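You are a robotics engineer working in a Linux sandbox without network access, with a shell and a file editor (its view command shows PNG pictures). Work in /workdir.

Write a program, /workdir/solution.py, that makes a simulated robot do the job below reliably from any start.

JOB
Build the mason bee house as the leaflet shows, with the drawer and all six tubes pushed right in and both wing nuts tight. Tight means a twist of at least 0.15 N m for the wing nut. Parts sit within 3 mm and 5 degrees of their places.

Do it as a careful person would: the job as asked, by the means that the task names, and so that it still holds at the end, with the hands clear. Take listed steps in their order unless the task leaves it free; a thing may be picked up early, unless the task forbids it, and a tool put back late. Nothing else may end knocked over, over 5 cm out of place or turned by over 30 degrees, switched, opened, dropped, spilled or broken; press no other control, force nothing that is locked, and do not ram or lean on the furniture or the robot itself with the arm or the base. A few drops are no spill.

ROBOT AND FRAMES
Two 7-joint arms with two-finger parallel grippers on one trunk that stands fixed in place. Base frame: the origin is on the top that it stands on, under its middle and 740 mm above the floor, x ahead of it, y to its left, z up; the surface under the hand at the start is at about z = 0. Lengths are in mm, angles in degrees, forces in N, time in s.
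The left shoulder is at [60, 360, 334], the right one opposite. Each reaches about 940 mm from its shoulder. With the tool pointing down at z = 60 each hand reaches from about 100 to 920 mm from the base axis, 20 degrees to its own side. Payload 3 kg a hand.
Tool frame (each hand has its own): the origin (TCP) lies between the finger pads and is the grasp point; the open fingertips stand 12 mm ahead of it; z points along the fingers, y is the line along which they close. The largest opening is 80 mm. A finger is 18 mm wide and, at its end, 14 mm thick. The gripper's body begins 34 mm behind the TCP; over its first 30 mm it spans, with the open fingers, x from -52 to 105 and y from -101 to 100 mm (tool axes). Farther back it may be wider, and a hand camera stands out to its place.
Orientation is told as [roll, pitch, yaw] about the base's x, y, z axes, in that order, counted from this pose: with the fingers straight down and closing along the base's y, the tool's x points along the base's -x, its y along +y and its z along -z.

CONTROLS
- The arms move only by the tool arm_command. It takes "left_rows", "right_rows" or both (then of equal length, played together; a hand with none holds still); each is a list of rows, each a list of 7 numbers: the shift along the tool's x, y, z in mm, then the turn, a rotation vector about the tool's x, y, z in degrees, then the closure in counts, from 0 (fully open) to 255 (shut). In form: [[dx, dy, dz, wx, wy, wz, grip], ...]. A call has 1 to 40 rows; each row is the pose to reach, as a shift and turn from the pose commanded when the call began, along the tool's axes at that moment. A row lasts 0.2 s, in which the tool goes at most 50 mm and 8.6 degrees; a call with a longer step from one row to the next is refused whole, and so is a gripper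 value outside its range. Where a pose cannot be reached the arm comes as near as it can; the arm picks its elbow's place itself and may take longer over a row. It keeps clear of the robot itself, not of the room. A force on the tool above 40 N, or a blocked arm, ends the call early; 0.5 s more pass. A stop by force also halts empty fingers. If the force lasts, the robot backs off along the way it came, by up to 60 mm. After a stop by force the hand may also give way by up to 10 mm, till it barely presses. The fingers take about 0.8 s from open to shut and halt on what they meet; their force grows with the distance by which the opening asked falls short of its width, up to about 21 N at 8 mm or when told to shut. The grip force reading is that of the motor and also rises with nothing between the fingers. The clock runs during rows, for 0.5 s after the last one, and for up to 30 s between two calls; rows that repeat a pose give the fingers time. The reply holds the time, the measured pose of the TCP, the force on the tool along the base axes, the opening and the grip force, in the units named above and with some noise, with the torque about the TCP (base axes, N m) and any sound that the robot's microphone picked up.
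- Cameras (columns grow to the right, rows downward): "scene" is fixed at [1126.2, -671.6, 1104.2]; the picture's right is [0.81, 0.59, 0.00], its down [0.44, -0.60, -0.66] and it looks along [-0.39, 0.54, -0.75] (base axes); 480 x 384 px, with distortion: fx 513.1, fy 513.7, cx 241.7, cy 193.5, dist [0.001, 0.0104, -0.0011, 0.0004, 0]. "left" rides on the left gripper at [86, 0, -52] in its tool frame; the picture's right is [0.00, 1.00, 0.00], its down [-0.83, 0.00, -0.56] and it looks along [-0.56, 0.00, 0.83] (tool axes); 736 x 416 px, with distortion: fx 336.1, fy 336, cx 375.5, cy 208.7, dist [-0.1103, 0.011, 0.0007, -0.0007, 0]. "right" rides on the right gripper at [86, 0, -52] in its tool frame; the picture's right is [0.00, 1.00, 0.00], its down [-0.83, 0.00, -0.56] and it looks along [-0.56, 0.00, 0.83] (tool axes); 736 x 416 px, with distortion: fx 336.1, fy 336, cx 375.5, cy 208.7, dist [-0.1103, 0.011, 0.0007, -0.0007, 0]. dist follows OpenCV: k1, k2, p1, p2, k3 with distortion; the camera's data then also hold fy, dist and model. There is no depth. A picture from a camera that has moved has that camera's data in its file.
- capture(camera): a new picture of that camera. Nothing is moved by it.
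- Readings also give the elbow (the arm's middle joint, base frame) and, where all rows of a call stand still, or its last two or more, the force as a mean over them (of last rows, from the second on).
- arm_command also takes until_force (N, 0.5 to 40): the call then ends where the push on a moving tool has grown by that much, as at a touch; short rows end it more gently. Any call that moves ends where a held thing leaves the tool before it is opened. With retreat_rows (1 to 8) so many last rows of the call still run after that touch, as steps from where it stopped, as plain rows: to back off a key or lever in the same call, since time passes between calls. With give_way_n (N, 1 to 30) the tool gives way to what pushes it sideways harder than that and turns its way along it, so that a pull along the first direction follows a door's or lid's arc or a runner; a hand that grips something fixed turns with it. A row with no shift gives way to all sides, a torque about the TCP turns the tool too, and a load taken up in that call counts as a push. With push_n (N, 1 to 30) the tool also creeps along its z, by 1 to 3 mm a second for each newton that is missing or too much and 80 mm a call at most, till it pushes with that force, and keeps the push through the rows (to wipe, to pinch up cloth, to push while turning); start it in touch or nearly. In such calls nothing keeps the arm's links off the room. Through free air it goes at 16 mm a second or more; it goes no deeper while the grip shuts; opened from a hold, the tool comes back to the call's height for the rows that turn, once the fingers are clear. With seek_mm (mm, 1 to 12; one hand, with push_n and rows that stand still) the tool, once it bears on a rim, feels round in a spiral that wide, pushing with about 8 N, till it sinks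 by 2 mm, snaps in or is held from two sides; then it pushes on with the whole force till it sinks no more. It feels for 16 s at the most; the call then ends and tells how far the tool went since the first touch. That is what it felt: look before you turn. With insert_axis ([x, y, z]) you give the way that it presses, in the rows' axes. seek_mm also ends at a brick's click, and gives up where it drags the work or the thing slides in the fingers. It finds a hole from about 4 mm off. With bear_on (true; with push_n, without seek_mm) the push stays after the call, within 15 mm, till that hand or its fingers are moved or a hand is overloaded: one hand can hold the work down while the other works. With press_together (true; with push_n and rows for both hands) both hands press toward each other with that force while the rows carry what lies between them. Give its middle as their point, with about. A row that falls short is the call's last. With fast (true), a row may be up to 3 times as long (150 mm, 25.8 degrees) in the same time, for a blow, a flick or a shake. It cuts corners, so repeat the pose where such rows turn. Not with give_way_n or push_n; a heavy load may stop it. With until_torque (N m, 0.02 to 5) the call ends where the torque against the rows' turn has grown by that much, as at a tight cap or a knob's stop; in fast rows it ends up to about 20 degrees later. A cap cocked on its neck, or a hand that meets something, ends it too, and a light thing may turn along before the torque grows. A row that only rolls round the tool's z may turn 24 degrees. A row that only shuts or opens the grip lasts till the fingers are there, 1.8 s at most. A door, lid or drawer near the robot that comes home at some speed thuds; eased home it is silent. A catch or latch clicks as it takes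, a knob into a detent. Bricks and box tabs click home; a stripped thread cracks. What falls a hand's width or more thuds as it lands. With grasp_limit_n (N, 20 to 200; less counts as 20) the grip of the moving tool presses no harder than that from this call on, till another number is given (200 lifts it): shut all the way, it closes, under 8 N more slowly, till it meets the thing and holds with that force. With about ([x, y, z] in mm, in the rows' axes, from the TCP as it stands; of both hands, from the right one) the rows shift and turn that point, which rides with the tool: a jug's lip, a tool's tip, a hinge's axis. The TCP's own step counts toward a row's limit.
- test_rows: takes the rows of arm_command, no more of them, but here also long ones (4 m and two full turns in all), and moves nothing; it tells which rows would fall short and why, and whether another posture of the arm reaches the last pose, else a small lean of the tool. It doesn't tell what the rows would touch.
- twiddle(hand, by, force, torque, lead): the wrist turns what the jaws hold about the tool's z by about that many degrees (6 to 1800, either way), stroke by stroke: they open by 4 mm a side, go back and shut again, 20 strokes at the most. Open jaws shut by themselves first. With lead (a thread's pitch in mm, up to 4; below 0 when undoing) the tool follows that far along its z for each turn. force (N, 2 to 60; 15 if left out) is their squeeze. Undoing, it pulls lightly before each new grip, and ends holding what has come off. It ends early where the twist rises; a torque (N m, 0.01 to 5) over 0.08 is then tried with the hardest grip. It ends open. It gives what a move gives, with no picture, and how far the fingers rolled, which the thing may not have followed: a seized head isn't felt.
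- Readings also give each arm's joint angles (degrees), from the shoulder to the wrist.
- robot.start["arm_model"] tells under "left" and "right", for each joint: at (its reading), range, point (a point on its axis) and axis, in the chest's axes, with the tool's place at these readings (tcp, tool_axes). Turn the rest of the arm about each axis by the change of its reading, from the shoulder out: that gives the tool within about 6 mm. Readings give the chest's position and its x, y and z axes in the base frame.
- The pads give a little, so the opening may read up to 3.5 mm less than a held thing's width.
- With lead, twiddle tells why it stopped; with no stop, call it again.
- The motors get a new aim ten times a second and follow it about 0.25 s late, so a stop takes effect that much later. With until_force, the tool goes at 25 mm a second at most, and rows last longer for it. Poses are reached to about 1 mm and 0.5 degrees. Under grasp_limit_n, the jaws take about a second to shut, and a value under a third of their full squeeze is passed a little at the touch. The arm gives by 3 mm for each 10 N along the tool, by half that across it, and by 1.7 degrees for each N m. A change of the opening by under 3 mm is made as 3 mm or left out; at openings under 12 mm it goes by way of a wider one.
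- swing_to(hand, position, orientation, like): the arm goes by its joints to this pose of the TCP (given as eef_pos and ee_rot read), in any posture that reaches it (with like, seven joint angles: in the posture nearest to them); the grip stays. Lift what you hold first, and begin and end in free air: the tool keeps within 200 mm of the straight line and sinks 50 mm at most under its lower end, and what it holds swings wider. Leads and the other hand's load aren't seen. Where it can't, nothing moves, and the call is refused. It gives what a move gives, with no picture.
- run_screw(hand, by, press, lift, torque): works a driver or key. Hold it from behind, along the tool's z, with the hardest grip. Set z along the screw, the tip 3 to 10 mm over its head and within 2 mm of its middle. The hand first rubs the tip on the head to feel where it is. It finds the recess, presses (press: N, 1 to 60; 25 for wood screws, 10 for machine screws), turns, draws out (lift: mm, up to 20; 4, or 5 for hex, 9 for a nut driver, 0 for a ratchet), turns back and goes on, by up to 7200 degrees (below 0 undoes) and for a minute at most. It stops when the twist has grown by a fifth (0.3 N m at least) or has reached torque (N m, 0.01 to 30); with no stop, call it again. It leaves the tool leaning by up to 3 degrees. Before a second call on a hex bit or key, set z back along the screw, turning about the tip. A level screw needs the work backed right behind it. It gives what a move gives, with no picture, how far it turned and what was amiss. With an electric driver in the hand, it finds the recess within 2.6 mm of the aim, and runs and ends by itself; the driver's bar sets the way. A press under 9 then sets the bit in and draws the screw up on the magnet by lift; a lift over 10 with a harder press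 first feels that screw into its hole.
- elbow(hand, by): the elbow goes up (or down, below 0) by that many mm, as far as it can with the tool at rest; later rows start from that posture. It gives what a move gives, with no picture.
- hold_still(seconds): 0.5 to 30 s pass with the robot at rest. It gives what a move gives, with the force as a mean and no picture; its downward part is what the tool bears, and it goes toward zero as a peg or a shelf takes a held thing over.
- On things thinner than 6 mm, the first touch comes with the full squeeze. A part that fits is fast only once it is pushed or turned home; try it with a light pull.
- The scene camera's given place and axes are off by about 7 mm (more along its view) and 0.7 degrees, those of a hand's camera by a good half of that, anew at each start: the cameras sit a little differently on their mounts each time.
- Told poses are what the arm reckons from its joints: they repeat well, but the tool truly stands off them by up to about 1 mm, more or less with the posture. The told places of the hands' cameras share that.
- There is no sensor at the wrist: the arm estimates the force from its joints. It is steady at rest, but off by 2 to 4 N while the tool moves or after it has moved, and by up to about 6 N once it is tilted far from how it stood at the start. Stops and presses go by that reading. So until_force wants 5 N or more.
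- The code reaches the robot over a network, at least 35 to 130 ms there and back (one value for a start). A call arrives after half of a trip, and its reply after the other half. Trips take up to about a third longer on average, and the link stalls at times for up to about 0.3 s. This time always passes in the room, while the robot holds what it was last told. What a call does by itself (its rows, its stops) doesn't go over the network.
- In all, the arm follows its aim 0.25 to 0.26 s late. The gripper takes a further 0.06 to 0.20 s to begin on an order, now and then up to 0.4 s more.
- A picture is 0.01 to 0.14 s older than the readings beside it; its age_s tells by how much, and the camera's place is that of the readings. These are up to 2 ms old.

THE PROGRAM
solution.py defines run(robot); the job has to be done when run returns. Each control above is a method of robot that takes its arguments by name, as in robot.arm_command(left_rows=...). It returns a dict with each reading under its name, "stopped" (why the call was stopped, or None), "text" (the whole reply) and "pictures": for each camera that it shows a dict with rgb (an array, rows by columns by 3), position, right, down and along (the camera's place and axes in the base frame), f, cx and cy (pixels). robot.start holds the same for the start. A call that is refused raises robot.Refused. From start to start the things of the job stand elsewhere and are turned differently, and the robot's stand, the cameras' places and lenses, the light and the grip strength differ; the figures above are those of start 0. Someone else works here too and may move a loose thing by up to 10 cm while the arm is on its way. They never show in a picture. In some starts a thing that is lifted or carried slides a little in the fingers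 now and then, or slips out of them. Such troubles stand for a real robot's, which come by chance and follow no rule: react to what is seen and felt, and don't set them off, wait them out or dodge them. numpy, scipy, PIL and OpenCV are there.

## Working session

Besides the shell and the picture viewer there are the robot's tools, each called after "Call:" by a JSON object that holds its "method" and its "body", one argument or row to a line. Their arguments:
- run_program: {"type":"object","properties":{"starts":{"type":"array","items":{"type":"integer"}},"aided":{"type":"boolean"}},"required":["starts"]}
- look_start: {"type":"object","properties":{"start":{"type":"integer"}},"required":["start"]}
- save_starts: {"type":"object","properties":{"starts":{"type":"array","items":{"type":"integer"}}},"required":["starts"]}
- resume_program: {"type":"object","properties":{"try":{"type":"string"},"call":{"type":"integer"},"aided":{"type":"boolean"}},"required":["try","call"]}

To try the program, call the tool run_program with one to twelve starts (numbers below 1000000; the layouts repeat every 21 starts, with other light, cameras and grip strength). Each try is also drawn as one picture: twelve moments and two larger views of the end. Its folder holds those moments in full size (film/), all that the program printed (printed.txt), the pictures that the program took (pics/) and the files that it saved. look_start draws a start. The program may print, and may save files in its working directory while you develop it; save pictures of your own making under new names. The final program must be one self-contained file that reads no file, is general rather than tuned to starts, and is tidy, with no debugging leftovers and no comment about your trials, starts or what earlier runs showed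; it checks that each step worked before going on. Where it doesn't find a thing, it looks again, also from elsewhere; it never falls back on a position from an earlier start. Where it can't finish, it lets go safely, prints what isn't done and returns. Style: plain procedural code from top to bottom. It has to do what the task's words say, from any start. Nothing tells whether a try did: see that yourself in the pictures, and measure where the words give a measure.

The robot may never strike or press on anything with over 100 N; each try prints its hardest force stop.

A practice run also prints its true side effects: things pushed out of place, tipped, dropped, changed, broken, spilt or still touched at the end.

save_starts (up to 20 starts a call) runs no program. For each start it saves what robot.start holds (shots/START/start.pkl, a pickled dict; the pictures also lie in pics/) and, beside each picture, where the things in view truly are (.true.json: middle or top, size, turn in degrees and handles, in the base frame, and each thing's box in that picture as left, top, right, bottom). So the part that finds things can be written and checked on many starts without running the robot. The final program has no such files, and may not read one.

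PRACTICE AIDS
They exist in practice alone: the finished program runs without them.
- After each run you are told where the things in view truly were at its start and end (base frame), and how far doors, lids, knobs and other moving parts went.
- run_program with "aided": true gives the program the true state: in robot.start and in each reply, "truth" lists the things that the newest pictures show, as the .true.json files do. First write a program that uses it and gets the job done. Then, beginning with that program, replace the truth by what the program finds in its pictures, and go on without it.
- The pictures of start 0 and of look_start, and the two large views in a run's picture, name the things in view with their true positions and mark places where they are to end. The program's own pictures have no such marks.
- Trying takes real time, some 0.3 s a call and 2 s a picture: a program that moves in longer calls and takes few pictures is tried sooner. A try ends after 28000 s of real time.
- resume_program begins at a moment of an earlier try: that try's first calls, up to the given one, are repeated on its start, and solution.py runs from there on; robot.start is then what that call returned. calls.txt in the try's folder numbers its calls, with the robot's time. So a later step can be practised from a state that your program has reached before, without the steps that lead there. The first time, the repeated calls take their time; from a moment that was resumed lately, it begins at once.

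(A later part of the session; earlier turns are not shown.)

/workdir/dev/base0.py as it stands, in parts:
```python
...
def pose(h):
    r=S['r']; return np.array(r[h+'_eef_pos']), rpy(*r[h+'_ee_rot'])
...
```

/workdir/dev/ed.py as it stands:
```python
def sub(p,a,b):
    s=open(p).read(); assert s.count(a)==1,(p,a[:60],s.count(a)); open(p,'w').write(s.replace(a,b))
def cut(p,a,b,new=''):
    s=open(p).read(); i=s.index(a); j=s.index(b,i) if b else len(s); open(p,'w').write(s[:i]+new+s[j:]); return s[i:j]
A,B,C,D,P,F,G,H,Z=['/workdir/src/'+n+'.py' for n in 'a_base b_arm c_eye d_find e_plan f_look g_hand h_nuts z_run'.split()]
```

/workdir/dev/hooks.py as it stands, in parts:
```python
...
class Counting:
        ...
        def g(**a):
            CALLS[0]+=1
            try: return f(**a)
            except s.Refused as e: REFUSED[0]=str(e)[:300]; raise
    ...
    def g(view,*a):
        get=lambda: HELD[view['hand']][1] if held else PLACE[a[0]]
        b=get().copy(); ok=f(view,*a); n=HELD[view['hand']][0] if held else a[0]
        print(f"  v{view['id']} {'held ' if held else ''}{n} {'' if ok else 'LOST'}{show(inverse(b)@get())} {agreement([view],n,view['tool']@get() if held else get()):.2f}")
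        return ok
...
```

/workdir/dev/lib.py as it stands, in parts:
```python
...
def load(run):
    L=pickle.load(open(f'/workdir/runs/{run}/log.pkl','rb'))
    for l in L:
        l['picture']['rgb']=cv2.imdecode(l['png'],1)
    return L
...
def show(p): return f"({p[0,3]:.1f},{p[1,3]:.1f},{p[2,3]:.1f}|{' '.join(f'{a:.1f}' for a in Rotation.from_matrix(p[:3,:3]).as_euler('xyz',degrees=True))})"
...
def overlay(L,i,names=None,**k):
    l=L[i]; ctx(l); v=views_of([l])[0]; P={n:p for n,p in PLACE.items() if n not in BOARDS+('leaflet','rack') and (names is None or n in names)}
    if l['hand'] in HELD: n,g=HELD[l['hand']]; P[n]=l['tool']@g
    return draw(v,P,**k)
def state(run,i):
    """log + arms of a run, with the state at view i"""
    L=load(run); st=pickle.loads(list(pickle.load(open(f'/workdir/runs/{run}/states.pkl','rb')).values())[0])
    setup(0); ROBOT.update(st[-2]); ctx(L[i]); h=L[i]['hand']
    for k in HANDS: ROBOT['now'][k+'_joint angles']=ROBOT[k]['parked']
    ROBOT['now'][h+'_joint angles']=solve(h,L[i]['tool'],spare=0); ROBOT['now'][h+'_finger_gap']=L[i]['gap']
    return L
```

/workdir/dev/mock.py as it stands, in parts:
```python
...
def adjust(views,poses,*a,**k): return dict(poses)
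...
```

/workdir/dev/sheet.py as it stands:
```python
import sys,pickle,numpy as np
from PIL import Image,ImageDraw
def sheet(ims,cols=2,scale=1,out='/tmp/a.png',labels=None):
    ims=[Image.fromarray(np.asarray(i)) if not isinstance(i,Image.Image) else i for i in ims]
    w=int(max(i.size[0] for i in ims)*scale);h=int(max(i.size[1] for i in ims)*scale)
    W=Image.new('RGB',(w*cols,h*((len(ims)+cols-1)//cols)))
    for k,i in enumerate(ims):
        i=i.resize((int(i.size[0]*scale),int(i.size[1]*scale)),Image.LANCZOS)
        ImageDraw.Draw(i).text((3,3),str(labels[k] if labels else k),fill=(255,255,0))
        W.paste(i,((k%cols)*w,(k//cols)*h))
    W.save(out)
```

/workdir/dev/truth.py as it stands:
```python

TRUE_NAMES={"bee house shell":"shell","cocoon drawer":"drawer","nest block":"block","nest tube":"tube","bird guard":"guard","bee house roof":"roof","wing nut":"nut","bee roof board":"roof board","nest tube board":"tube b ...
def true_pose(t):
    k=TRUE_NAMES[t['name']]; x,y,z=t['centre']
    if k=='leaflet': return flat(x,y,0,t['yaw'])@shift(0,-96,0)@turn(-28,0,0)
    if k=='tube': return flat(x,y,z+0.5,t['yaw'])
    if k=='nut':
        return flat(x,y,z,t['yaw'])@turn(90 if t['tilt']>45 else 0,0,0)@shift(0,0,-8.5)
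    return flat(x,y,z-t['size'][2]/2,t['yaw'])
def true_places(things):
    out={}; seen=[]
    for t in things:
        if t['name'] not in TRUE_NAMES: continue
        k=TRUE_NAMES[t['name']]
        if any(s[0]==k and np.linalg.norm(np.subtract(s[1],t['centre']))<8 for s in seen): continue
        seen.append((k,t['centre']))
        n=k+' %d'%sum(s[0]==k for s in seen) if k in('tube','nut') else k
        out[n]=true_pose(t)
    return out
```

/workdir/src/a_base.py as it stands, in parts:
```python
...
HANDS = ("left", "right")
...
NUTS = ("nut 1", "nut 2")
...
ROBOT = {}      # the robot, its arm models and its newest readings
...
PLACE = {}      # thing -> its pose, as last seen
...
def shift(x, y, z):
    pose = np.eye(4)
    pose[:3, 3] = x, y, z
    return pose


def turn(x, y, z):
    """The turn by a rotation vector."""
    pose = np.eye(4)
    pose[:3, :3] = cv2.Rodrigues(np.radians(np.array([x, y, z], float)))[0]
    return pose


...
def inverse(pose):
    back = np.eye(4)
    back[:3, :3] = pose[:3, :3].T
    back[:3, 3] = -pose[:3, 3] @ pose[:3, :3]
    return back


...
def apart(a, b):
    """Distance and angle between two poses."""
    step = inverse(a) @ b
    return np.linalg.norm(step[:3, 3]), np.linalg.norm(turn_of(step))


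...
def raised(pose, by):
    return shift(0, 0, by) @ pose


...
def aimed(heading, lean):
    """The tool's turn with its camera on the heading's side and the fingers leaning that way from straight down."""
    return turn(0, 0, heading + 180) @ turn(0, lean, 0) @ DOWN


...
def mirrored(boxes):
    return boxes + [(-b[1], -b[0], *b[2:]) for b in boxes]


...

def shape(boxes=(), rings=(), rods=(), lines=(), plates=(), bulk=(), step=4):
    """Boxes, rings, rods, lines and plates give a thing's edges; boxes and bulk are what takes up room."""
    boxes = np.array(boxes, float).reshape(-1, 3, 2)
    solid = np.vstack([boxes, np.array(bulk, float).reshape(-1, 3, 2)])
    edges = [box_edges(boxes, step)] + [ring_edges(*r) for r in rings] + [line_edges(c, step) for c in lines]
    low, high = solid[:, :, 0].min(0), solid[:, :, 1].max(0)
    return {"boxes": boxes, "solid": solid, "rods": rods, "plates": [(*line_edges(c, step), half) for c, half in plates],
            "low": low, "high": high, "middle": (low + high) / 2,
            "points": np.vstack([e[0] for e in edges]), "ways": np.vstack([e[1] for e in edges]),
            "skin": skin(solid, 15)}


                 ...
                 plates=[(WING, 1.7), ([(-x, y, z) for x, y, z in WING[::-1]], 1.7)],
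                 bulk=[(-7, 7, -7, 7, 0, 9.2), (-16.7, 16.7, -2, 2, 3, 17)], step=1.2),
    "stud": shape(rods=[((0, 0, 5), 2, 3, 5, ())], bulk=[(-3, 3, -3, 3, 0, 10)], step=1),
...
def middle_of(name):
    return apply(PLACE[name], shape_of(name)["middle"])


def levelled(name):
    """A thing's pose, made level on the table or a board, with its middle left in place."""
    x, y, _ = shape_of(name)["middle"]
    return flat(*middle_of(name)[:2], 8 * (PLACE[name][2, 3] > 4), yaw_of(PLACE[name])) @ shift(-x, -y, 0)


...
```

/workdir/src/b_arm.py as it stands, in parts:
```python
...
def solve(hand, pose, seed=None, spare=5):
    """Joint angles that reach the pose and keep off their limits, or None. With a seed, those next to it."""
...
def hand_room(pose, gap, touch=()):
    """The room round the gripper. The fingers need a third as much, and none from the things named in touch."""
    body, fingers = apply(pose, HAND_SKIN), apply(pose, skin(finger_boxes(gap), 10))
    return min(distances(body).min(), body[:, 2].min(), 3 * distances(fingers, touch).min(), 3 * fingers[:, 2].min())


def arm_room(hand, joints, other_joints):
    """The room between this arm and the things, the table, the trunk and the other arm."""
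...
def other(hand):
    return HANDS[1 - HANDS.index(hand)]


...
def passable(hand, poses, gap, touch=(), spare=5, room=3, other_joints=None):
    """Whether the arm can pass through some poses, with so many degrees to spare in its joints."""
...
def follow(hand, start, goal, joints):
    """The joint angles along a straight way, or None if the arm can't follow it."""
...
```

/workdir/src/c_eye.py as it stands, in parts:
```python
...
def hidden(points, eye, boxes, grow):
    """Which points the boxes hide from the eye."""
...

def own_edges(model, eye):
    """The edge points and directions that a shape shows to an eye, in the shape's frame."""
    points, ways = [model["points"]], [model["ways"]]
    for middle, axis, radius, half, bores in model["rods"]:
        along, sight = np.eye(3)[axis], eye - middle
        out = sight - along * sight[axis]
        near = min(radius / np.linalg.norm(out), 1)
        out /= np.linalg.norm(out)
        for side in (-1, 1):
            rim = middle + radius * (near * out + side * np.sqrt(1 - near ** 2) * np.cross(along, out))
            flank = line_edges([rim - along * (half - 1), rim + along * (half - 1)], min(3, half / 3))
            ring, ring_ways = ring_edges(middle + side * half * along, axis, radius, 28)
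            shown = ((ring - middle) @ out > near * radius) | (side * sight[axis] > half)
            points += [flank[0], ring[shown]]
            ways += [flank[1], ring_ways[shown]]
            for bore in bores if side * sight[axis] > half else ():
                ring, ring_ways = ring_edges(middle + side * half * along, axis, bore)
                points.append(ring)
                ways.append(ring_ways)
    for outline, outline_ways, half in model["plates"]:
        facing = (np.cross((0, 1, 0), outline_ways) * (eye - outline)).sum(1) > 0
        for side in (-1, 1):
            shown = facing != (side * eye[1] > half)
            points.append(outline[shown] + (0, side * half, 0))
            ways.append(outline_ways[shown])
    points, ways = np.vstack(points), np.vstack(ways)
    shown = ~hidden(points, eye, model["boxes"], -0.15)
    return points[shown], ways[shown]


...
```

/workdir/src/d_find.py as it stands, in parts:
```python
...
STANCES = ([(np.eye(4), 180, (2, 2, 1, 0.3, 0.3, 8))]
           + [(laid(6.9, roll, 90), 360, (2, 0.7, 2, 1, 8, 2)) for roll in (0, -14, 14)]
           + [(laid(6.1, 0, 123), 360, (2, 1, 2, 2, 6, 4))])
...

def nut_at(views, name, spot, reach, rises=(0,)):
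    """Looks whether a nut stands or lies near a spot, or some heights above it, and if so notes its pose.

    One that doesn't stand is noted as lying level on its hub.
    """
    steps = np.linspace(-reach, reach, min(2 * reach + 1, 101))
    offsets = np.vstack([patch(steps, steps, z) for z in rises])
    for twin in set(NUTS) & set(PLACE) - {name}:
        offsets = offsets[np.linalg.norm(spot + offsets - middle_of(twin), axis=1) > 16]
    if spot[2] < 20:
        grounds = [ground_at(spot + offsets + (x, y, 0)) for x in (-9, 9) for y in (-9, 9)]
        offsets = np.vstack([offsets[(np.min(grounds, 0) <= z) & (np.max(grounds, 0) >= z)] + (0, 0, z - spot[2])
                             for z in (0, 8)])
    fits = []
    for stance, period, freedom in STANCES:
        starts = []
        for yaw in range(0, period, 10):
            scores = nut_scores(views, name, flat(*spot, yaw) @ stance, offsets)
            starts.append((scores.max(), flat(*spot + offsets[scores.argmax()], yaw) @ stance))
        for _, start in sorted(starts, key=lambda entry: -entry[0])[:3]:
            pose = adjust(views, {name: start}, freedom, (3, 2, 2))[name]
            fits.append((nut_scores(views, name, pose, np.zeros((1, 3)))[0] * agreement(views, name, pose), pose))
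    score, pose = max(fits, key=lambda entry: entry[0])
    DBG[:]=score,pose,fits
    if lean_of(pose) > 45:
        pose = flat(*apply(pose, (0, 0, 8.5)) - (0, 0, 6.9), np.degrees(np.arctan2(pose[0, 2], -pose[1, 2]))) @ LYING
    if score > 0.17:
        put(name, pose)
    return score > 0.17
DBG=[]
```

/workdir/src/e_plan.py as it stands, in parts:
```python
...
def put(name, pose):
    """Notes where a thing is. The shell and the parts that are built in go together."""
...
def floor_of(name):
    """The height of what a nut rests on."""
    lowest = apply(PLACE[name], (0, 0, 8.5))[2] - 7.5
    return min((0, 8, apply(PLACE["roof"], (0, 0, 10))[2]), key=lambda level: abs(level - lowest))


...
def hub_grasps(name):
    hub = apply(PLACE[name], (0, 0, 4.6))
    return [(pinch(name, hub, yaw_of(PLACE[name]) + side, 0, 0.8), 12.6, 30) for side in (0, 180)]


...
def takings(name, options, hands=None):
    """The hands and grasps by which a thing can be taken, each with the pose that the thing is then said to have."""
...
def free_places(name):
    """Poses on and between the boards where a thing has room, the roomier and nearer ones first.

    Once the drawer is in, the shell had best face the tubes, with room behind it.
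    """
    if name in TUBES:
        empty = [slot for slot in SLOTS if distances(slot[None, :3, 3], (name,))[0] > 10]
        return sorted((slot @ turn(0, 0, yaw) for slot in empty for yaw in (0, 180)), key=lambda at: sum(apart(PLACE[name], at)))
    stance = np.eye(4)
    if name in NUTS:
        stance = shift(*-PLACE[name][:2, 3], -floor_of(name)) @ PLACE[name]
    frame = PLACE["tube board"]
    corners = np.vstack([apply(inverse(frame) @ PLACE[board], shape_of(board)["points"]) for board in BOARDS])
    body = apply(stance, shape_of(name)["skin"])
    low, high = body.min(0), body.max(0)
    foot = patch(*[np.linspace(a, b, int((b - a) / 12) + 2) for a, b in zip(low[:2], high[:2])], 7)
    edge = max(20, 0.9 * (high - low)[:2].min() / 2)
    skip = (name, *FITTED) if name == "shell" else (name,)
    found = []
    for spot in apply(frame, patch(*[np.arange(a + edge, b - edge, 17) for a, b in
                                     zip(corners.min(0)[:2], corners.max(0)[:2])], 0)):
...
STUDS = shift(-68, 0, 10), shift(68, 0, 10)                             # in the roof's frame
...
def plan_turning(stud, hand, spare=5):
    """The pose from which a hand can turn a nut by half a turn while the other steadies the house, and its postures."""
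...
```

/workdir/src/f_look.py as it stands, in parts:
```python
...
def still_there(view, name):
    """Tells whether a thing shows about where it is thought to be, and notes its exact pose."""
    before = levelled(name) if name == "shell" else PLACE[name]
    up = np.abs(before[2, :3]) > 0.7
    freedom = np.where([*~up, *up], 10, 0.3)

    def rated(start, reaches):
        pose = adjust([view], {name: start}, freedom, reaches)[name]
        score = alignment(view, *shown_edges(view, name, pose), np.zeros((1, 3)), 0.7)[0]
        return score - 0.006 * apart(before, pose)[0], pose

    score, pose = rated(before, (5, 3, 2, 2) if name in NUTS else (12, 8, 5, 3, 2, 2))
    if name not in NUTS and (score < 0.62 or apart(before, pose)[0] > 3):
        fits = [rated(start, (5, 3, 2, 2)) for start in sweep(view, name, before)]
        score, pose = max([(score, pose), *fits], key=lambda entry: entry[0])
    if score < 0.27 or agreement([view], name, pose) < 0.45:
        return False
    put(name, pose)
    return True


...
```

View /tmp/a.png

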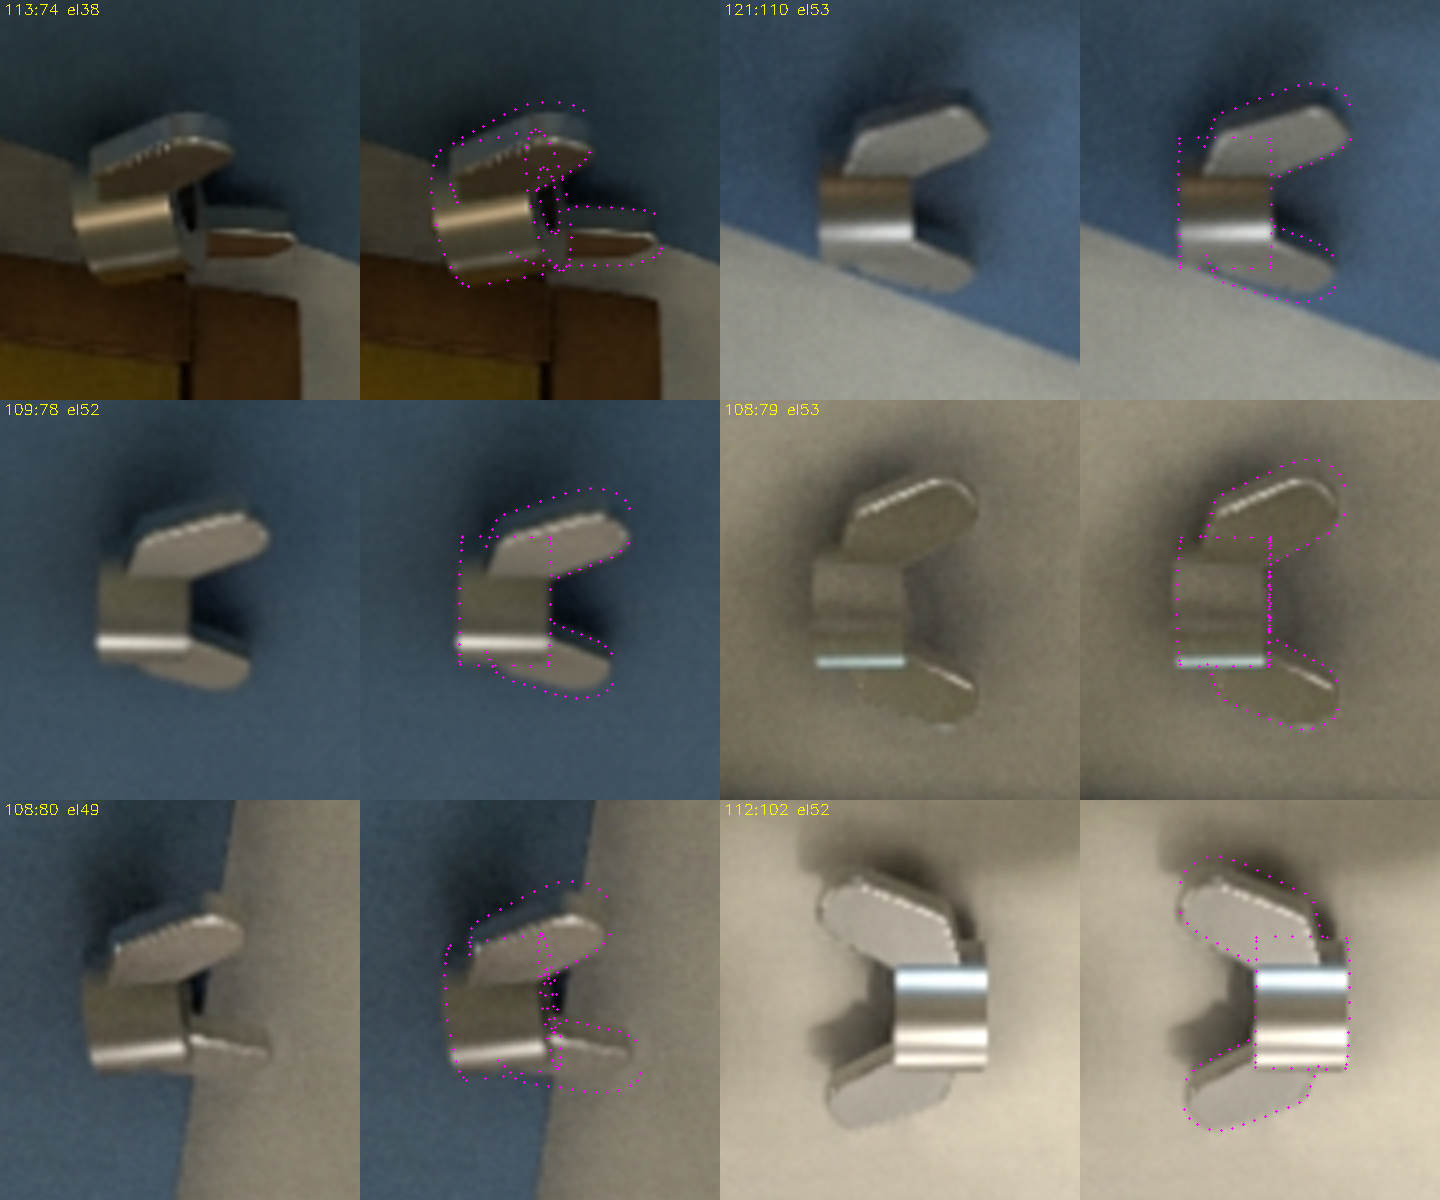

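```bash
cd /workdir && python3 - <<'E'
import sys; sys.path.insert(0,'dev')
from ed import *
sub(A,'''def shape(boxes=(), rings=(), rods=(), lines=(), plates=(), bulk=(), step=4):
    """Boxes, rings, rods, lines and plates give a thing's edges; boxes and bulk are what takes up room."""''','''def shape(boxes=(), rings=(), rods=(), lines=(), plates=(), bulk=(), core=(), step=4):
    """Boxes, rings, rods, lines and plates give a thing's edges. Boxes and core hide them; boxes and bulk take up room."""''')
sub(A,'''    return {"boxes": boxes, "solid": solid, "rods"''','''    return {"boxes": boxes, "solid": solid, "core": np.vstack([boxes, np.array(core, float).reshape(-1, 3, 2)]),
            "rods"''')
sub(A,'''(-16.7, 16.7, -2, 2, 3, 17)], step=1.2),''','''(-16.7, 16.7, -2, 2, 3, 17)], step=1.2,
                 core=[(-a, a, -b, b, 0, 9.2) for a, b in ((6.3, 2.5), (4.8, 4.8), (2.5, 6.3))]
                 + mirrored([(x, x + 5, -1.7, 1.7, z, z + 5.5) for x, z in ((7, 4), (8.7, 7.5), (10.6, 10.4))])),'''
)
sub(C,'''shown = ~hidden(points, eye, model["boxes"], -0.15)''','''shown = ~hidden(points, eye, model["core"], -0.15)''')
sub(C,'''            shown = facing != (side * eye[1] > half)
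''','''            shown = facing != (side * eye[1] > half)
            if VAR=='A': shown=np.full(len(outline),side*eye[1]>half) | (facing & (abs(eye[1]) < 0.25*np.linalg.norm(eye)))
            if VAR=='B': shown=facing | (side*eye[1]>half)
''')
sub(C,"def own_edges(","import os; VAR=os.environ.get('VAR')\ndef own_edges(")
E
(VAR=A python dev/o_nut2.py '040_start108' '040_start109' '040_start113' '040_start121' > /tmp/nA.txt &  VAR=B python dev/o_nut2.py '040_start108' '040_start109' '040_start113' '040_start121' > /tmp/nB.txt; wait); paste <(cut -d'|' -f1 /tmp/nA.txt | sed 's/ s0\.[0-9]*//') <(cut -c12- /tmp/nB.txt | sed 's/ s0\.[0-9]*//; s/| (.*//') | grep -v "^113 1[01][0-9]-"
```

```text
108 6-7 1 0.39 L (519.4,-95.1,14.8) y141 [13 39 32 34 14] 	.38 L (519.3,-95.0,14.9) y140 [12 38 35 34 18] 
108 8-9 2 0.34 L (356.1,-114.9,5.9) y-173 [6 34 27 30 16] 	.31 L (356.2,-114.8,6.1) y-173 [6 31 27 28 17] 
108  74   1 0.46 - (521.0,-96.7,14.9) y139 [8 22 46 14 10] 	 0.40 - (520.9,-96.6,14.8) y139 [9 23 40 11 10] | 
108  75   1 0.50 - (535.5,-131.1,14.8) y34 [10 27 50 14 9] 	 0.51 - (536.4,-130.5,14.3) y34 [9 26 51 14 9] | 
108  76   2 0.33 L (355.8,-114.7,6.9) y-174 [10 33 21 18 9] 	 0.29 L (355.9,-114.7,6.9) y-174 [7 29 14 18 10] | LOST
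108 77-78 2 0.34 L (355.9,-114.7,6.1) y-174 [5 34 28 31 15] 	 0.32 L (355.9,-114.6,6.4) y-175 [6 32 28 28 16] 
108  79   2 0.32 L (355.9,-115.1,6.7) y-174 [10 32 14 15 9] 	 0.29 L (356.9,-115.1,6.4) y-175 [8 29 16 16 9] | 
108  80   2 0.23 - (399.2,-124.5,14.5) y-78 [8 8 23 7 14] 	 0.13 - (398.9,-122.4,14.6) y-77 [8 7 13 5 11] | LOST
108 81-82 2 0.40 - (398.8,-124.1,14.5) y-77 [9 21 40 19 14] 	 0.37 - (398.8,-124.0,14.6) y-76 [10 21 37 19 15] 
108 90-91 1 0.56 - (536.2,-129.9,14.0) y35 [8 34 56 21 19] 	 0.49 - (536.2,-129.9,14.1) y34 [9 32 49 23 21] 
108  92   1 0.53 - (536.2,-130.0,14.1) y35 [14 27 53 17 14] 	 0.48 - (536.2,-130.0,14.2) y36 [12 30 48 17 13] | 
108 93-94 1 0.45 N (544.3,-132.1,14.4) y-19 [8 10 7 11 45] 	 0.47 N (544.1,-132.1,14.4) y-20 [7 14 7 12 47] | NONE
108 98-99 1 0.42 N (544.4,-131.9,13.8) y-19 [7 12 10 15 42] 	 0.44 N (544.2,-131.9,13.8) y-20 [6 12 11 12 44] | NONE
108 100-101 1 0.13 - (600.4,-72.9,7.3) y-68 [12 10 13 10 12] 	 1 0.13 U (605.7,-85.1,17.2) y68 [13 11 12 11 11] | NONE
108 102-103 1 0.15 N (691.2,-75.0,5.8) y65 [9 8 7 5 15] 	 1 0.13 N (691.3,-75.1,6.0) y64 [8 7 6 6 13] | NONE
108 116-117 1 0.45 N (544.3,-131.8,14.2) y-19 [8 12 12 14 45] 	 1 0.45 N (544.1,-131.9,14.1) y-20 [6 15 11 17 45] | NONE
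108 118-119 1 0.13 N (691.3,-75.3,5.8) y66 [9 7 9 5 13] 	 1 0.12 N (691.4,-75.3,5.8) y66 [8 6 7 6 12] | NONE
108 120-121 1 0.12 N (602.5,-73.8,14.7) y2 [7 10 11 9 12] 	 1 0.10 N (602.7,-73.6,14.8) y3 [5 9 9 8 10] | NONE
109 6-7 1 0.46 L (442.8,-112.3,14.8) y-124 [7 46 36 35 19] 	.46 L (442.8,-112.2,14.9) y-125 [7 46 40 38 20] 
109 8-9 2 0.44 U (500.0,-105.1,16.6) y90 [44 12 11 12 12] 	.44 U (499.9,-105.0,16.5) y90 [44 9 9 10 12] 
109  77   1 0.40 - (443.1,-112.5,14.8) y-123 [10 18 40 12 10] 	 0.32 - (443.6,-111.8,14.9) y-124 [6 16 32 12 10] | 
109  78   1 0.31 - (439.8,-127.3,14.7) y-66 [8 17 31 12 17] 	 0.32 - (440.1,-127.7,14.5) y-72 [6 13 32 9 15] | LOST
109 79-80 1 0.52 - (439.6,-126.9,14.3) y-67 [7 26 52 23 21] 	 0.47 - (439.6,-126.9,14.4) y-67 [5 27 47 26 23] 
109  81   2 0.54 U (502.7,-107.6,16.2) y90 [54 10 8 9 8] 	 0.54 U (502.7,-107.6,16.2) y90 [54 9 9 10 5] | LOST
109 82-83 2 0.50 U (502.8,-107.8,16.5) y90 [50 10 13 10 10] 	 0.50 U (502.8,-107.8,16.5) y90 [50 9 11 9 10] 
109  84   2 0.50 U (502.8,-107.6,16.2) y90 [50 9 9 9 7] 	 0.50 U (502.8,-107.6,16.2) y90 [50 11 9 12 5] | 
109  85   2 0.50 U (498.5,-124.5,16.2) y90 [50 7 11 7 7] 	 0.50 U (498.5,-124.5,16.2) y90 [50 10 9 8 6] | 
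109 93-94 1 0.53 - (439.8,-126.9,14.1) y-67 [9 32 53 17 23] 	 0.45 - (439.8,-126.8,14.2) y-67 [7 29 45 18 24] 
109  95   1 0.50 - (439.8,-126.9,14.3) y-64 [12 29 50 17 14] 	 0.45 - (439.9,-126.9,14.2) y-63 [10 25 45 17 17] | 
109 107-108 2 0.48 U (498.5,-124.9,17.1) y90 [48 8 8 7 13] 	 2 0.48 U (498.5,-124.9,17.1) y90 [48 9 9 7 7] 
109  109   2 0.44 U (498.5,-124.6,15.9) y90 [44 13 10 12 7] 	2 0.44 U (498.5,-124.6,15.9) y90 [44 14 11 12 6] | 
113 6-7 1 0.24 L (350.4,-179.3,6.7) y-40 [6 24 21 22 11] 	.23 L (350.3,-179.2,7.2) y-41 [6 23 17 21 14] 
113 8-9 2 0.39 L (478.1,-180.1,14.7) y-45 [9 39 38 27 17] 	.37 L (478.2,-180.0,14.7) y-47 [9 37 36 28 17] 
113  74   2 0.20 - (478.0,-180.5,14.8) y-47 [10 14 20 13 16] 	 0.22 - (477.7,-179.7,14.6) y-48 [9 14 22 14 16] | LOST
113 75-76 2 0.38 - (476.4,-178.8,14.0) y-42 [15 25 38 15 17] 	 0.32 - (476.6,-179.0,14.1) y-46 [11 26 32 11 18] 
113  77   2 0.15 N (467.9,-175.8,13.1) y-159 [9 9 11 10 15] 	 0.19 + (474.9,-177.5,14.9) y108 [9 15 18 19 15] | LOST
113 78-79 2 0.31 - (476.4,-178.9,14.1) y-41 [13 23 31 12 13] 	 0.32 - (476.1,-178.9,14.5) y-41 [11 23 32 11 18] 
113  80   2 0.16 - (477.9,-180.7,14.9) y-49 [10 10 16 12 13] 	 0.19 - (477.8,-180.5,14.9) y-48 [8 13 19 17 13] | LOST
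113 81-82 2 0.36 - (476.4,-178.7,14.1) y-41 [14 25 36 15 17] 	 0.35 - (476.2,-178.7,14.6) y-41 [13 24 35 15 17] 
113 90-91 1 0.35 L (350.4,-179.5,7.0) y-37 [10 35 30 32 16] 	 0.33 L (350.4,-179.5,7.1) y-37 [8 33 27 30 23] 
113  92   1 0.51 L (351.0,-178.7,6.0) y-39 [14 51 32 35 12] 	 0.48 L (351.1,-178.7,6.0) y-39 [12 48 31 35 12] | 
121 6-7 1 0.47 - (406.6,-200.8,14.1) y28 [11 34 47 17 18] 	.46 - (406.6,-200.9,14.3) y28 [8 37 46 18 20] 
121 8-9 2 0.34 L (549.0,-144.9,6.3) y59 [10 34 25 32 10] 	.37 L (549.0,-144.9,6.3) y58 [9 37 24 32 11] 
121  10   2 0.01 + (556.3,-136.7,7.2) y-21 [0 1 1 1 1] 	 0.01 N (542.5,-140.8,6.3) y151 [0 1 0 1 1] | LOST
121 11-12 2 0.01 + (541.5,-160.3,7.0) y-173 [1 1 1 1 1] 	 0.02 N (549.1,-160.0,5.4) y-133 [1 2 1 1 2] | NONE
121 16-17 2 0.35 N (497.7,-122.9,5.5) y88 [13 15 14 11 35] 	 0.36 N (497.7,-122.8,5.5) y88 [12 16 15 10 36] | NONE
121 18-19 2 0.14 U (497.9,-132.9,8.0) y167 [14 12 10 10 4] 	 0.14 L (495.1,-132.2,6.6) y-178 [13 14 12 12 10] | NONE
121 20-21 2 0.05 N (440.9,-285.6,14.1) y-85 [4 3 5 5 5] 	 0.07 U (429.7,-287.9,17.3) y170 [7 3 5 4 6] | NONE
121 34-35 2 0.37 N (497.4,-123.1,5.4) y89 [14 17 13 9 37] 	 0.38 N (497.4,-123.1,5.5) y89 [12 16 13 13 38] | NONE
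121 36-37 2 0.08 L (761.9,-462.1,6.8) y-0 [5 8 7 7 6] 	 0.08 - (762.2,-460.3,6.7) y8 [3 6 8 6 6] | NONE
121 38-39 2 0.07 - (770.3,-501.1,6.8) y12 [4 7 7 6 3] 	 0.06 + (764.6,-500.2,6.7) y9 [3 6 6 6 6] | NONE
121  110   1 0.21 - (406.8,-200.7,14.8) y26 [10 14 21 15 15] 	1 0.26 - (406.4,-201.5,14.7) y31 [9 16 26 14 14] | LOST
121 111-112 1 0.50 - (406.7,-200.9,14.1) y28 [11 34 50 19 18] 	 1 0.47 - (406.7,-201.0,14.3) y28 [8 39 47 20 19] 
121  113   1 0.21 - (406.4,-201.0,14.9) y28 [9 12 21 15 15] 	1 0.22 - (406.1,-201.2,14.7) y30 [8 14 22 13 14] | LOST
121 114-115 1 0.49 - (406.7,-200.8,14.3) y28 [10 36 49 19 18] 	 1 0.46 - (406.6,-200.9,14.4) y28 [8 41 46 20 19] 
121  116   1 0.24 - (406.7,-201.2,14.7) y27 [10 14 24 16 15] 	1 0.26 - (406.3,-201.4,14.8) y31 [8 15 26 12 13] | 
121  117   1 0.44 - (414.2,-213.9,14.8) y6 [9 16 44 13 16] 	1 0.41 - (414.0,-214.0,14.6) y6 [8 16 41 12 15] | LOST
121 118-119 1 0.51 - (413.9,-213.8,13.8) y6 [9 32 51 14 17] 	 1 0.50 - (413.9,-213.8,14.0) y6 [6 39 50 20 19] 
121 132-133 2 0.09 L (762.2,-460.9,7.0) y2 [5 9 7 8 6] 	 2 0.09 L (761.9,-460.9,6.8) y1 [4 9 8 7 7] | NONE
121 134-135 2 0.04 U (754.7,362.1,8.9) y91 [4 3 3 3 3] 	 2 0.03 - (753.2,347.3,6.6) y-97 [3 3 3 3 3] | NONE
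121 143-144 1 0.50 - (414.0,-213.8,13.6) y6 [8 29 50 14 15] 	 1 0.48 - (414.0,-213.8,13.8) y6 [6 35 48 17 17] 
121  145   1 0.46 - (414.0,-213.9,14.0) y3 [10 25 46 13 13] 	1 0.44 - (413.9,-213.8,13.9) y3 [8 27 44 8 12] | 
121 169-170 2 0.08 + (762.3,-463.9,6.6) y3 [4 6 6 8 5] 	 2 0.07 - (761.9,-462.6,5.9) y11 [4 5 7 6 6] | NONE
121 171-172 2 0.07 L (774.8,-459.3,7.1) y13 [4 7 6 7 6] 	 2 0.08 + (774.9,-459.1,6.8) y13 [3 6 6 8 7] | NONE
```

```bash
cd /workdir && python3 - <<'E'
import sys; sys.path.insert(0,'dev')
from ed import *
sub(C,"import os; VAR=os.environ.get('VAR')\n","")
cut(C,"    for outline, outline_ways, half in model[\"plates\"]:","    points, ways = np.vstack(points), np.vstack(ways)",'''    for outline, outline_ways, half in model["plates"]:
        rim = ((np.cross((0, 1, 0), outline_ways) * (eye - outline)).sum(1) > 0) & (abs(eye[1]) < np.linalg.norm(eye) / 4)
        for side in (-1, 1):
            shown = rim | (side * eye[1] > half)
            points.append(outline[shown] + (0, side * half, 0))
            ways.append(outline_ways[shown])
''')
sub(D,"for roll in (0, -14, 14)]","for roll in (0, -18, 18)]")
sub(D,"def nut_at(views, name, spot, reach, rises=(0,)):","def nut_at(views, name, spot, reach, rises=(0,), enough=0.19):")
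sub(D,'''    """Looks whether a nut stands or lies near a spot, or some heights above it, and if so notes its pose.

    One that doesn't stand is noted as lying level on its hub.
''','''    """Tells whether a nut shows well enough near a spot, or some heights above it, and notes its pose if that is clear.

    One that doesn't stand is noted as lying level on its hub.
''')
sub(D,'''    if score > 0.17:
        put(name, pose)
    return score > 0.17
''','''    if score > 0.19:
        put(name, pose)
    return score > enough
''')
sub(F,'''    before = levelled(name) if name == "shell" else PLACE[name]
    up = np.abs(before[2, :3]) > 0.7
    freedom = np.where([*~up, *up], 10, 0.3)
''','''    if name in NUTS:
        return nut_at([view], name, np.r_[middle_of(name)[:2], floor_of(name)], 7, enough=0.1)
    before = levelled(name) if name == "shell" else PLACE[name]
''')
sub(F,"pose = adjust([view], {name: start}, freedom, reaches)[name]\n        score = alignment","pose = adjust([view], {name: start}, (10, 10, 0.3, 0.3, 0.3, 10), reaches)[name]\n        score = alignment")
sub(F,'''rated(before, (5, 3, 2, 2) if name in NUTS else (12, 8, 5, 3, 2, 2))
    if name not in NUTS and (score < 0.62 or apart(before, pose)[0] > 3):''','''rated(before, (12, 8, 5, 3, 2, 2))
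    if score < 0.62 or apart(before, pose)[0] > 3:''')
E
grep -n "def take" -B3 src/*.py | head; (python dev/o_nut2.py '040_start10*' '040_start11[01]' > /tmp/n1.txt &  python dev/o_nut2.py '040_start11[23]' '040_start12*' > /tmp/n2.txt; wait); cat /tmp/n1.txt /tmp/n2.txt | awk '$4<0.3' | grep -v " 0\.0[0-9] s"
cat > /tmp/p.py <<'E'
import sys; sys.path.insert(0,'/workdir/dev')
from lib import *
L=state('040_start112',133)
for k in HANDS: ROBOT['now'][k+'_joint angles']=ROBOT[k]['parked']
n='nut 2'; print(show(PLACE[n]),show(PLACE['roof']),show(inverse(PLACE['roof'])@PLACE[n]))
print([(h,show(PLACE[n]@g[0])) for h,g,_ in takings(n,hub_grasps(n))])
for s in STUDS:
    print([(h,sp,plan_turning(s,h,sp) is not None) for h in HANDS for sp in (7,2)])
E
python /tmp/p.py
```

```text
src/g_hand.py-2-
src/g_hand.py-3-# ---------------------------------------------------------------- handling
src/g_hand.py-4-
src/g_hand.py:5:def take(hand, name, grasp):
108  80   2 0.25 s0.34 - (399.2,-124.9,14.6) y-78 [8 8 25 8 14] | LOST
108 100-101 1 0.13 s0.28 - (600.4,-72.7,7.4) y-66 [12 10 13 11 12] | NONE
108 102-103 1 0.15 s0.31 N (691.2,-75.0,5.8) y65 [9 8 6 5 15] | NONE
108 118-119 1 0.13 s0.28 N (691.3,-75.3,5.8) y66 [9 7 8 4 13] | NONE
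108 120-121 1 0.12 s0.26 N (602.5,-73.8,14.7) y2 [7 10 11 8 12] | NONE
111  19   2 0.26 s0.33 - (504.3,-214.3,6.7) y-64 [13 10 26 8 12] | LOST
111  22   2 0.27 s0.34 - (504.4,-214.6,6.6) y-64 [11 10 27 11 16] | 
112 18-19 1 0.24 s0.35 L (515.7,-147.7,6.7) y123 [14 24 20 11 7] | (516,-148,7) y123
113 6-7 1 0.24 s0.36 L (350.4,-179.3,6.7) y-40 [6 24 15 19 11] | (350,-179,7) y-40
113  74   2 0.27 s0.34 - (476.5,-178.9,14.7) y-47 [10 14 27 10 16] | LOST
113  77   2 0.27 s0.31 - (476.8,-178.6,14.5) y-45 [9 9 27 12 15] | LOST
113  80   2 0.23 s0.30 - (476.4,-178.9,14.6) y-46 [10 10 23 13 13] | LOST
121 18-19 2 0.14 s0.33 U (497.9,-132.9,8.0) y167 [14 12 11 10 4] | NONE
121  110   1 0.27 s0.34 - (407.7,-200.6,14.7) y26 [10 14 27 14 15] | LOST
121  113   1 0.27 s0.34 - (407.4,-200.6,14.8) y26 [9 12 27 14 15] | LOST
121  116   1 0.28 s0.35 - (407.6,-200.8,14.7) y27 [10 14 28 15 15] | 
(425.3,-139.6,146.9|0.1 0.0 -10.7) (468.8,-59.9,136.4|-0.1 -0.3 14.6) (-62.2,-66.2,10.7|0.1 0.3 -25.3)
[('right', '(425.3,-139.6,160.6|180.0 0.0 -10.7)'), ('right', '(425.3,-139.6,160.6|180.0 0.0 169.3)'), ('left', '(425.3,-139.6,160.6|180.0 0.0 -10.7)'), ('left', '(425.3,-139.6,160.6|180.0 0.0 169.3)')]
[('left', 7, True), ('left', 2, True), ('right', 7, True), ('right', 2, True)]
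[('left', 7, False), ('left', 2, False), ('right', 7, False), ('right', 2, False)]
```

```bash
cd /workdir && sed -n 26,40p runs/040_start112/full.txt | cut -c1-150; cat >> /tmp/p.py <<'E'
print(show(PLACE['leaflet']))
stud=STUDS[1]
for hand in HANDS:
  for heading in range(0,360,20):
    start = PLACE["roof"] @ stud @ shift(0, 0, 17) @ aimed(heading, 0)
    sw = [start @ turn(0, 0, angle) for angle in range(0, 181, 45)]
    if passable(hand, [raised(start, 45)] + sw, 42, NUTS, 7):
        postures = follow(hand, start, sw[2], solve(hand, start))
        postures = postures and postures + (follow(hand, sw[2], sw[4], postures[-1]) or [])
        print(hand,heading,len(postures or []))
hand='right'
for o in HANDS:
 for lean in (55, 42, 68,25):
  for y in (-72, 72):
    spot = PLACE["roof"] @ shift(-stud[0, 3], y, 10); r=[]
    for aside in (0, 30, -30, 60, -60):
        pose = spot @ aimed(np.degrees(np.arctan2(-y, stud[0, 3])) + aside, lean) @ shift(9, 0, -12)
        q=solve(o,pose,spare=2)
        r.append(f"{hand_room(pose,0,('roof','shell')):.0f}/{'-' if q is None else round(arm_room(o,q,ROBOT[other(o)]['parked']))}")
    print(o,lean,y,r)
E
python /tmp/p.py | tail -n +5
```

```text
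plan_place shell (466.8,-29.9,-0.3|0.0 0.3 83.7) -> (468.7,-56.6,0.0|0.0 0.0 14.8) right lift 7 4s
  v33 shell (-0.1,0.6,0.4|0.0 -0.3 1.0) 0.90
  v34 shell (1.2,0.8,-0.0|0.0 0.0 0.5) 0.90
move(shell,right) -> True c181
plan_place shell (469.7,-55.6,-0.0|0.0 0.0 15.4) -> (468.7,-56.6,0.0|0.0 0.0 14.8) right lift 7 4s
  v35 shell (-0.8,0.1,0.5|-0.0 -0.2 -0.1) 0.83
  v36 shell (0.6,0.3,0.5|-0.0 -0.0 -0.3) 0.83
move(shell,right) -> True c200
plan_place shell (469.2,-56.1,0.5|-0.0 -0.0 14.5) -> (468.7,-56.6,0.0|0.0 0.0 14.8) right lift 7 4s
  v37 shell (0.2,0.1,-0.1|-0.0 -0.0 -0.0) 0.82
  v38 shell (0.5,-0.3,0.3|0.0 -0.1 0.1) 0.85
move(shell,right) -> True c219
arrange(shell) -> False c219
  v39 block (0.0,0.5,0.1|-0.2 0.0 0.1) 0.97
  v40 held block (-0.3,0.1,0.4|-0.0 -0.1 0.2) 0.93
(295.9,-33.4,-1.2|-24.9 -1.0 88.2)
left 100 28
left 120 28
left 140 28
left 160 28
left 180 28
left 200 28
left 220 28
right 0 28
right 20 28
right 40 28
right 260 28
right 280 28
right 300 28
right 320 28
right 340 28
left 55 -72 ['0/28', '0/36', '0/22', '0/-', '0/8']
left 55 72 ['18/-7', '24/-28', '24/-', '18/-6', '3/42']
left 42 -72 ['0/42', '0/42', '0/42', '0/42', '0/42']
left 42 72 ['29/42', '29/28', '29/42', '20/42', '12/42']
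left 68 -72 ['0/12', '0/-', '0/-2', '0/-', '0/-38']
left 68 72 ['0/-49', '17/-55', '12/27', '0/-49', '2/42']
left 25 -72 ['0/42', '0/42', '0/42', '0/42', '0/42']
left 25 72 ['37/42', '34/42', '28/26', '22/42', '22/42']
right 55 -72 ['0/-', '0/42', '0/-', '0/42', '0/-']
right 55 72 ['18/-7', '24/-28', '24/42', '18/-', '3/42']
right 42 -72 ['0/42', '0/42', '0/-', '0/42', '0/-37']
right 42 72 ['29/42', '29/28', '29/42', '20/-', '12/42']
right 68 -72 ['0/42', '0/42', '0/-', '0/42', '0/-']
right 68 72 ['0/-49', '17/-55', '12/22', '0/-', '2/42']
right 25 -72 ['0/42', '0/42', '0/42', '0/42', '0/42']
right 25 72 ['37/42', '34/42', '28/42', '22/42', '22/42']
```

```bash
cd /workdir && sed -n 1,45p runs/040_start123/full.txt | cut -c1-140; cat > /tmp/v.py <<'E'
import sys; sys.path.insert(0,'/workdir/dev')
from lib import *
L=load('040_start123'); ims=[overlay(L,i) for i in (21,22,23,27)]
print(show(L[21]['tool']),show(L[23]['tool']), show(inverse(L[23]['held']['right'][1])))
cv2.imwrite('/tmp/a.png',np.vstack([np.hstack(ims[k:k+2]) for k in range(0,4,2)])[...,::-1])
E
python /tmp/v.py
```

```text
  v6-7 nut 1 r14 (320.6,-161.8,14.2|89.6 -0.6 169.6) 0.54 0.73
  v8-9 nut 2 r14 (238.2,-70.7,14.8|88.9 2.7 -107.0) 0.59 0.74
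MARK survey call=43 t=102.1
  v10 drawer (-0.2,-0.1,0.6|0.2 0.3 -0.1) 0.82
  v11 held drawer (1.4,-1.1,3.1|-1.1 1.0 0.3) 0.82
  v12 held drawer (0.2,0.1,-0.4|0.0 -0.3 -0.1) 0.74
  v12 shell (-0.5,0.7,-0.1|-0.1 -0.0 0.2) 0.76
  v13 held drawer (-0.0,-0.1,0.1|-0.2 0.1 -0.1) 0.77
  v13 shell (-0.1,-0.1,-0.0|0.0 0.0 0.0) 0.72
  v14 held drawer (-0.7,-0.1,-0.1|0.2 0.5 0.2) 0.84
  v14 shell (-0.3,-1.0,0.2|-0.3 -0.2 0.1) 0.86
enter(left,drawer) -> True c83
  v15 drawer (0.6,3.5,-0.1|0.2 -0.2 -0.8) 0.84
  v16 shell (1.0,2.4,-0.5|0.1 0.2 -0.3) 0.66
push_in(left,drawer) = 1.2 c95
MARK drawer call=95 t=174.3
plan_place shell (414.9,-20.9,-0.2|-0.3 0.1 42.5) -> (480.7,-137.7,0.0|0.0 0.0 -30.2) right lift 7 17s
  v17 shell (-0.3,0.2,0.1|0.5 -0.1 -0.1) 0.83
  v18 shell (-0.1,0.3,0.2|0.0 0.1 -0.1) 0.80
move(shell,right) -> True c116
plan_place shell (480.7,-137.4,0.2|0.0 0.1 -30.3) -> (480.7,-137.7,0.0|0.0 0.0 -30.2) right lift 7 12s
  v19 shell (-0.3,0.0,-0.2|-0.0 0.0 -0.0) 0.81
  v20 shell (0.4,0.8,0.0|0.0 0.1 0.2) 0.79
move(shell,right) -> True c135
  v21 block (0.9,-0.4,-0.2|-0.1 0.1 -0.1) 0.86
  v22 held block (0.4,-0.2,0.7|-0.2 0.0 0.0) 0.87
  v23 held block (0.0,0.0,-0.0|0.1 -0.0 -0.1) 0.83
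  v23 shell LOST(0.0,0.0,0.0|0.0 0.0 0.0) 0.00
line_up(right,block) -> False c157
bring(right,block) -> False c157
  v24 shell (0.5,-0.2,0.4|-0.2 -0.1 0.1) 0.86
  v25 held block (0.0,-0.0,0.0|-0.1 -0.1 -0.0) 0.91
  v26 held block (0.4,-4.1,-4.3|-1.5 -0.2 0.2) 0.77
  v26 shell LOST(0.0,0.0,0.0|0.0 0.0 0.0) 0.00
line_up(right,block) -> False c169
bring(right,block) -> False c169
put_back right block c169
  STOP c173 right [135.7, -202.9, 95.7] F[0.4, -2.1, -1.5]  the force on the tool changed by 
fell_in(right,block) -> False c175
find(block) -> False c177
find_again(block) -> True c220
  v39 block (0.6,-0.0,-0.0|-0.1 0.1 -0.1) 0.87
  v40 held block (-0.2,-0.4,0.7|-0.1 -0.0 -0.6) 0.90
  v41 held block (-0.0,-0.0,0.0|-0.0 -0.0 0.0) 0.85
  v41 shell LOST(0.0,0.0,0.0|0.0 0.0 0.0) 0.00
(136.4,-202.2,146.0|179.9 42.1 64.5) (491.1,-121.0,256.0|179.7 41.6 59.6) (-0.1,-0.4,83.2|179.7 41.7 89.8)
```

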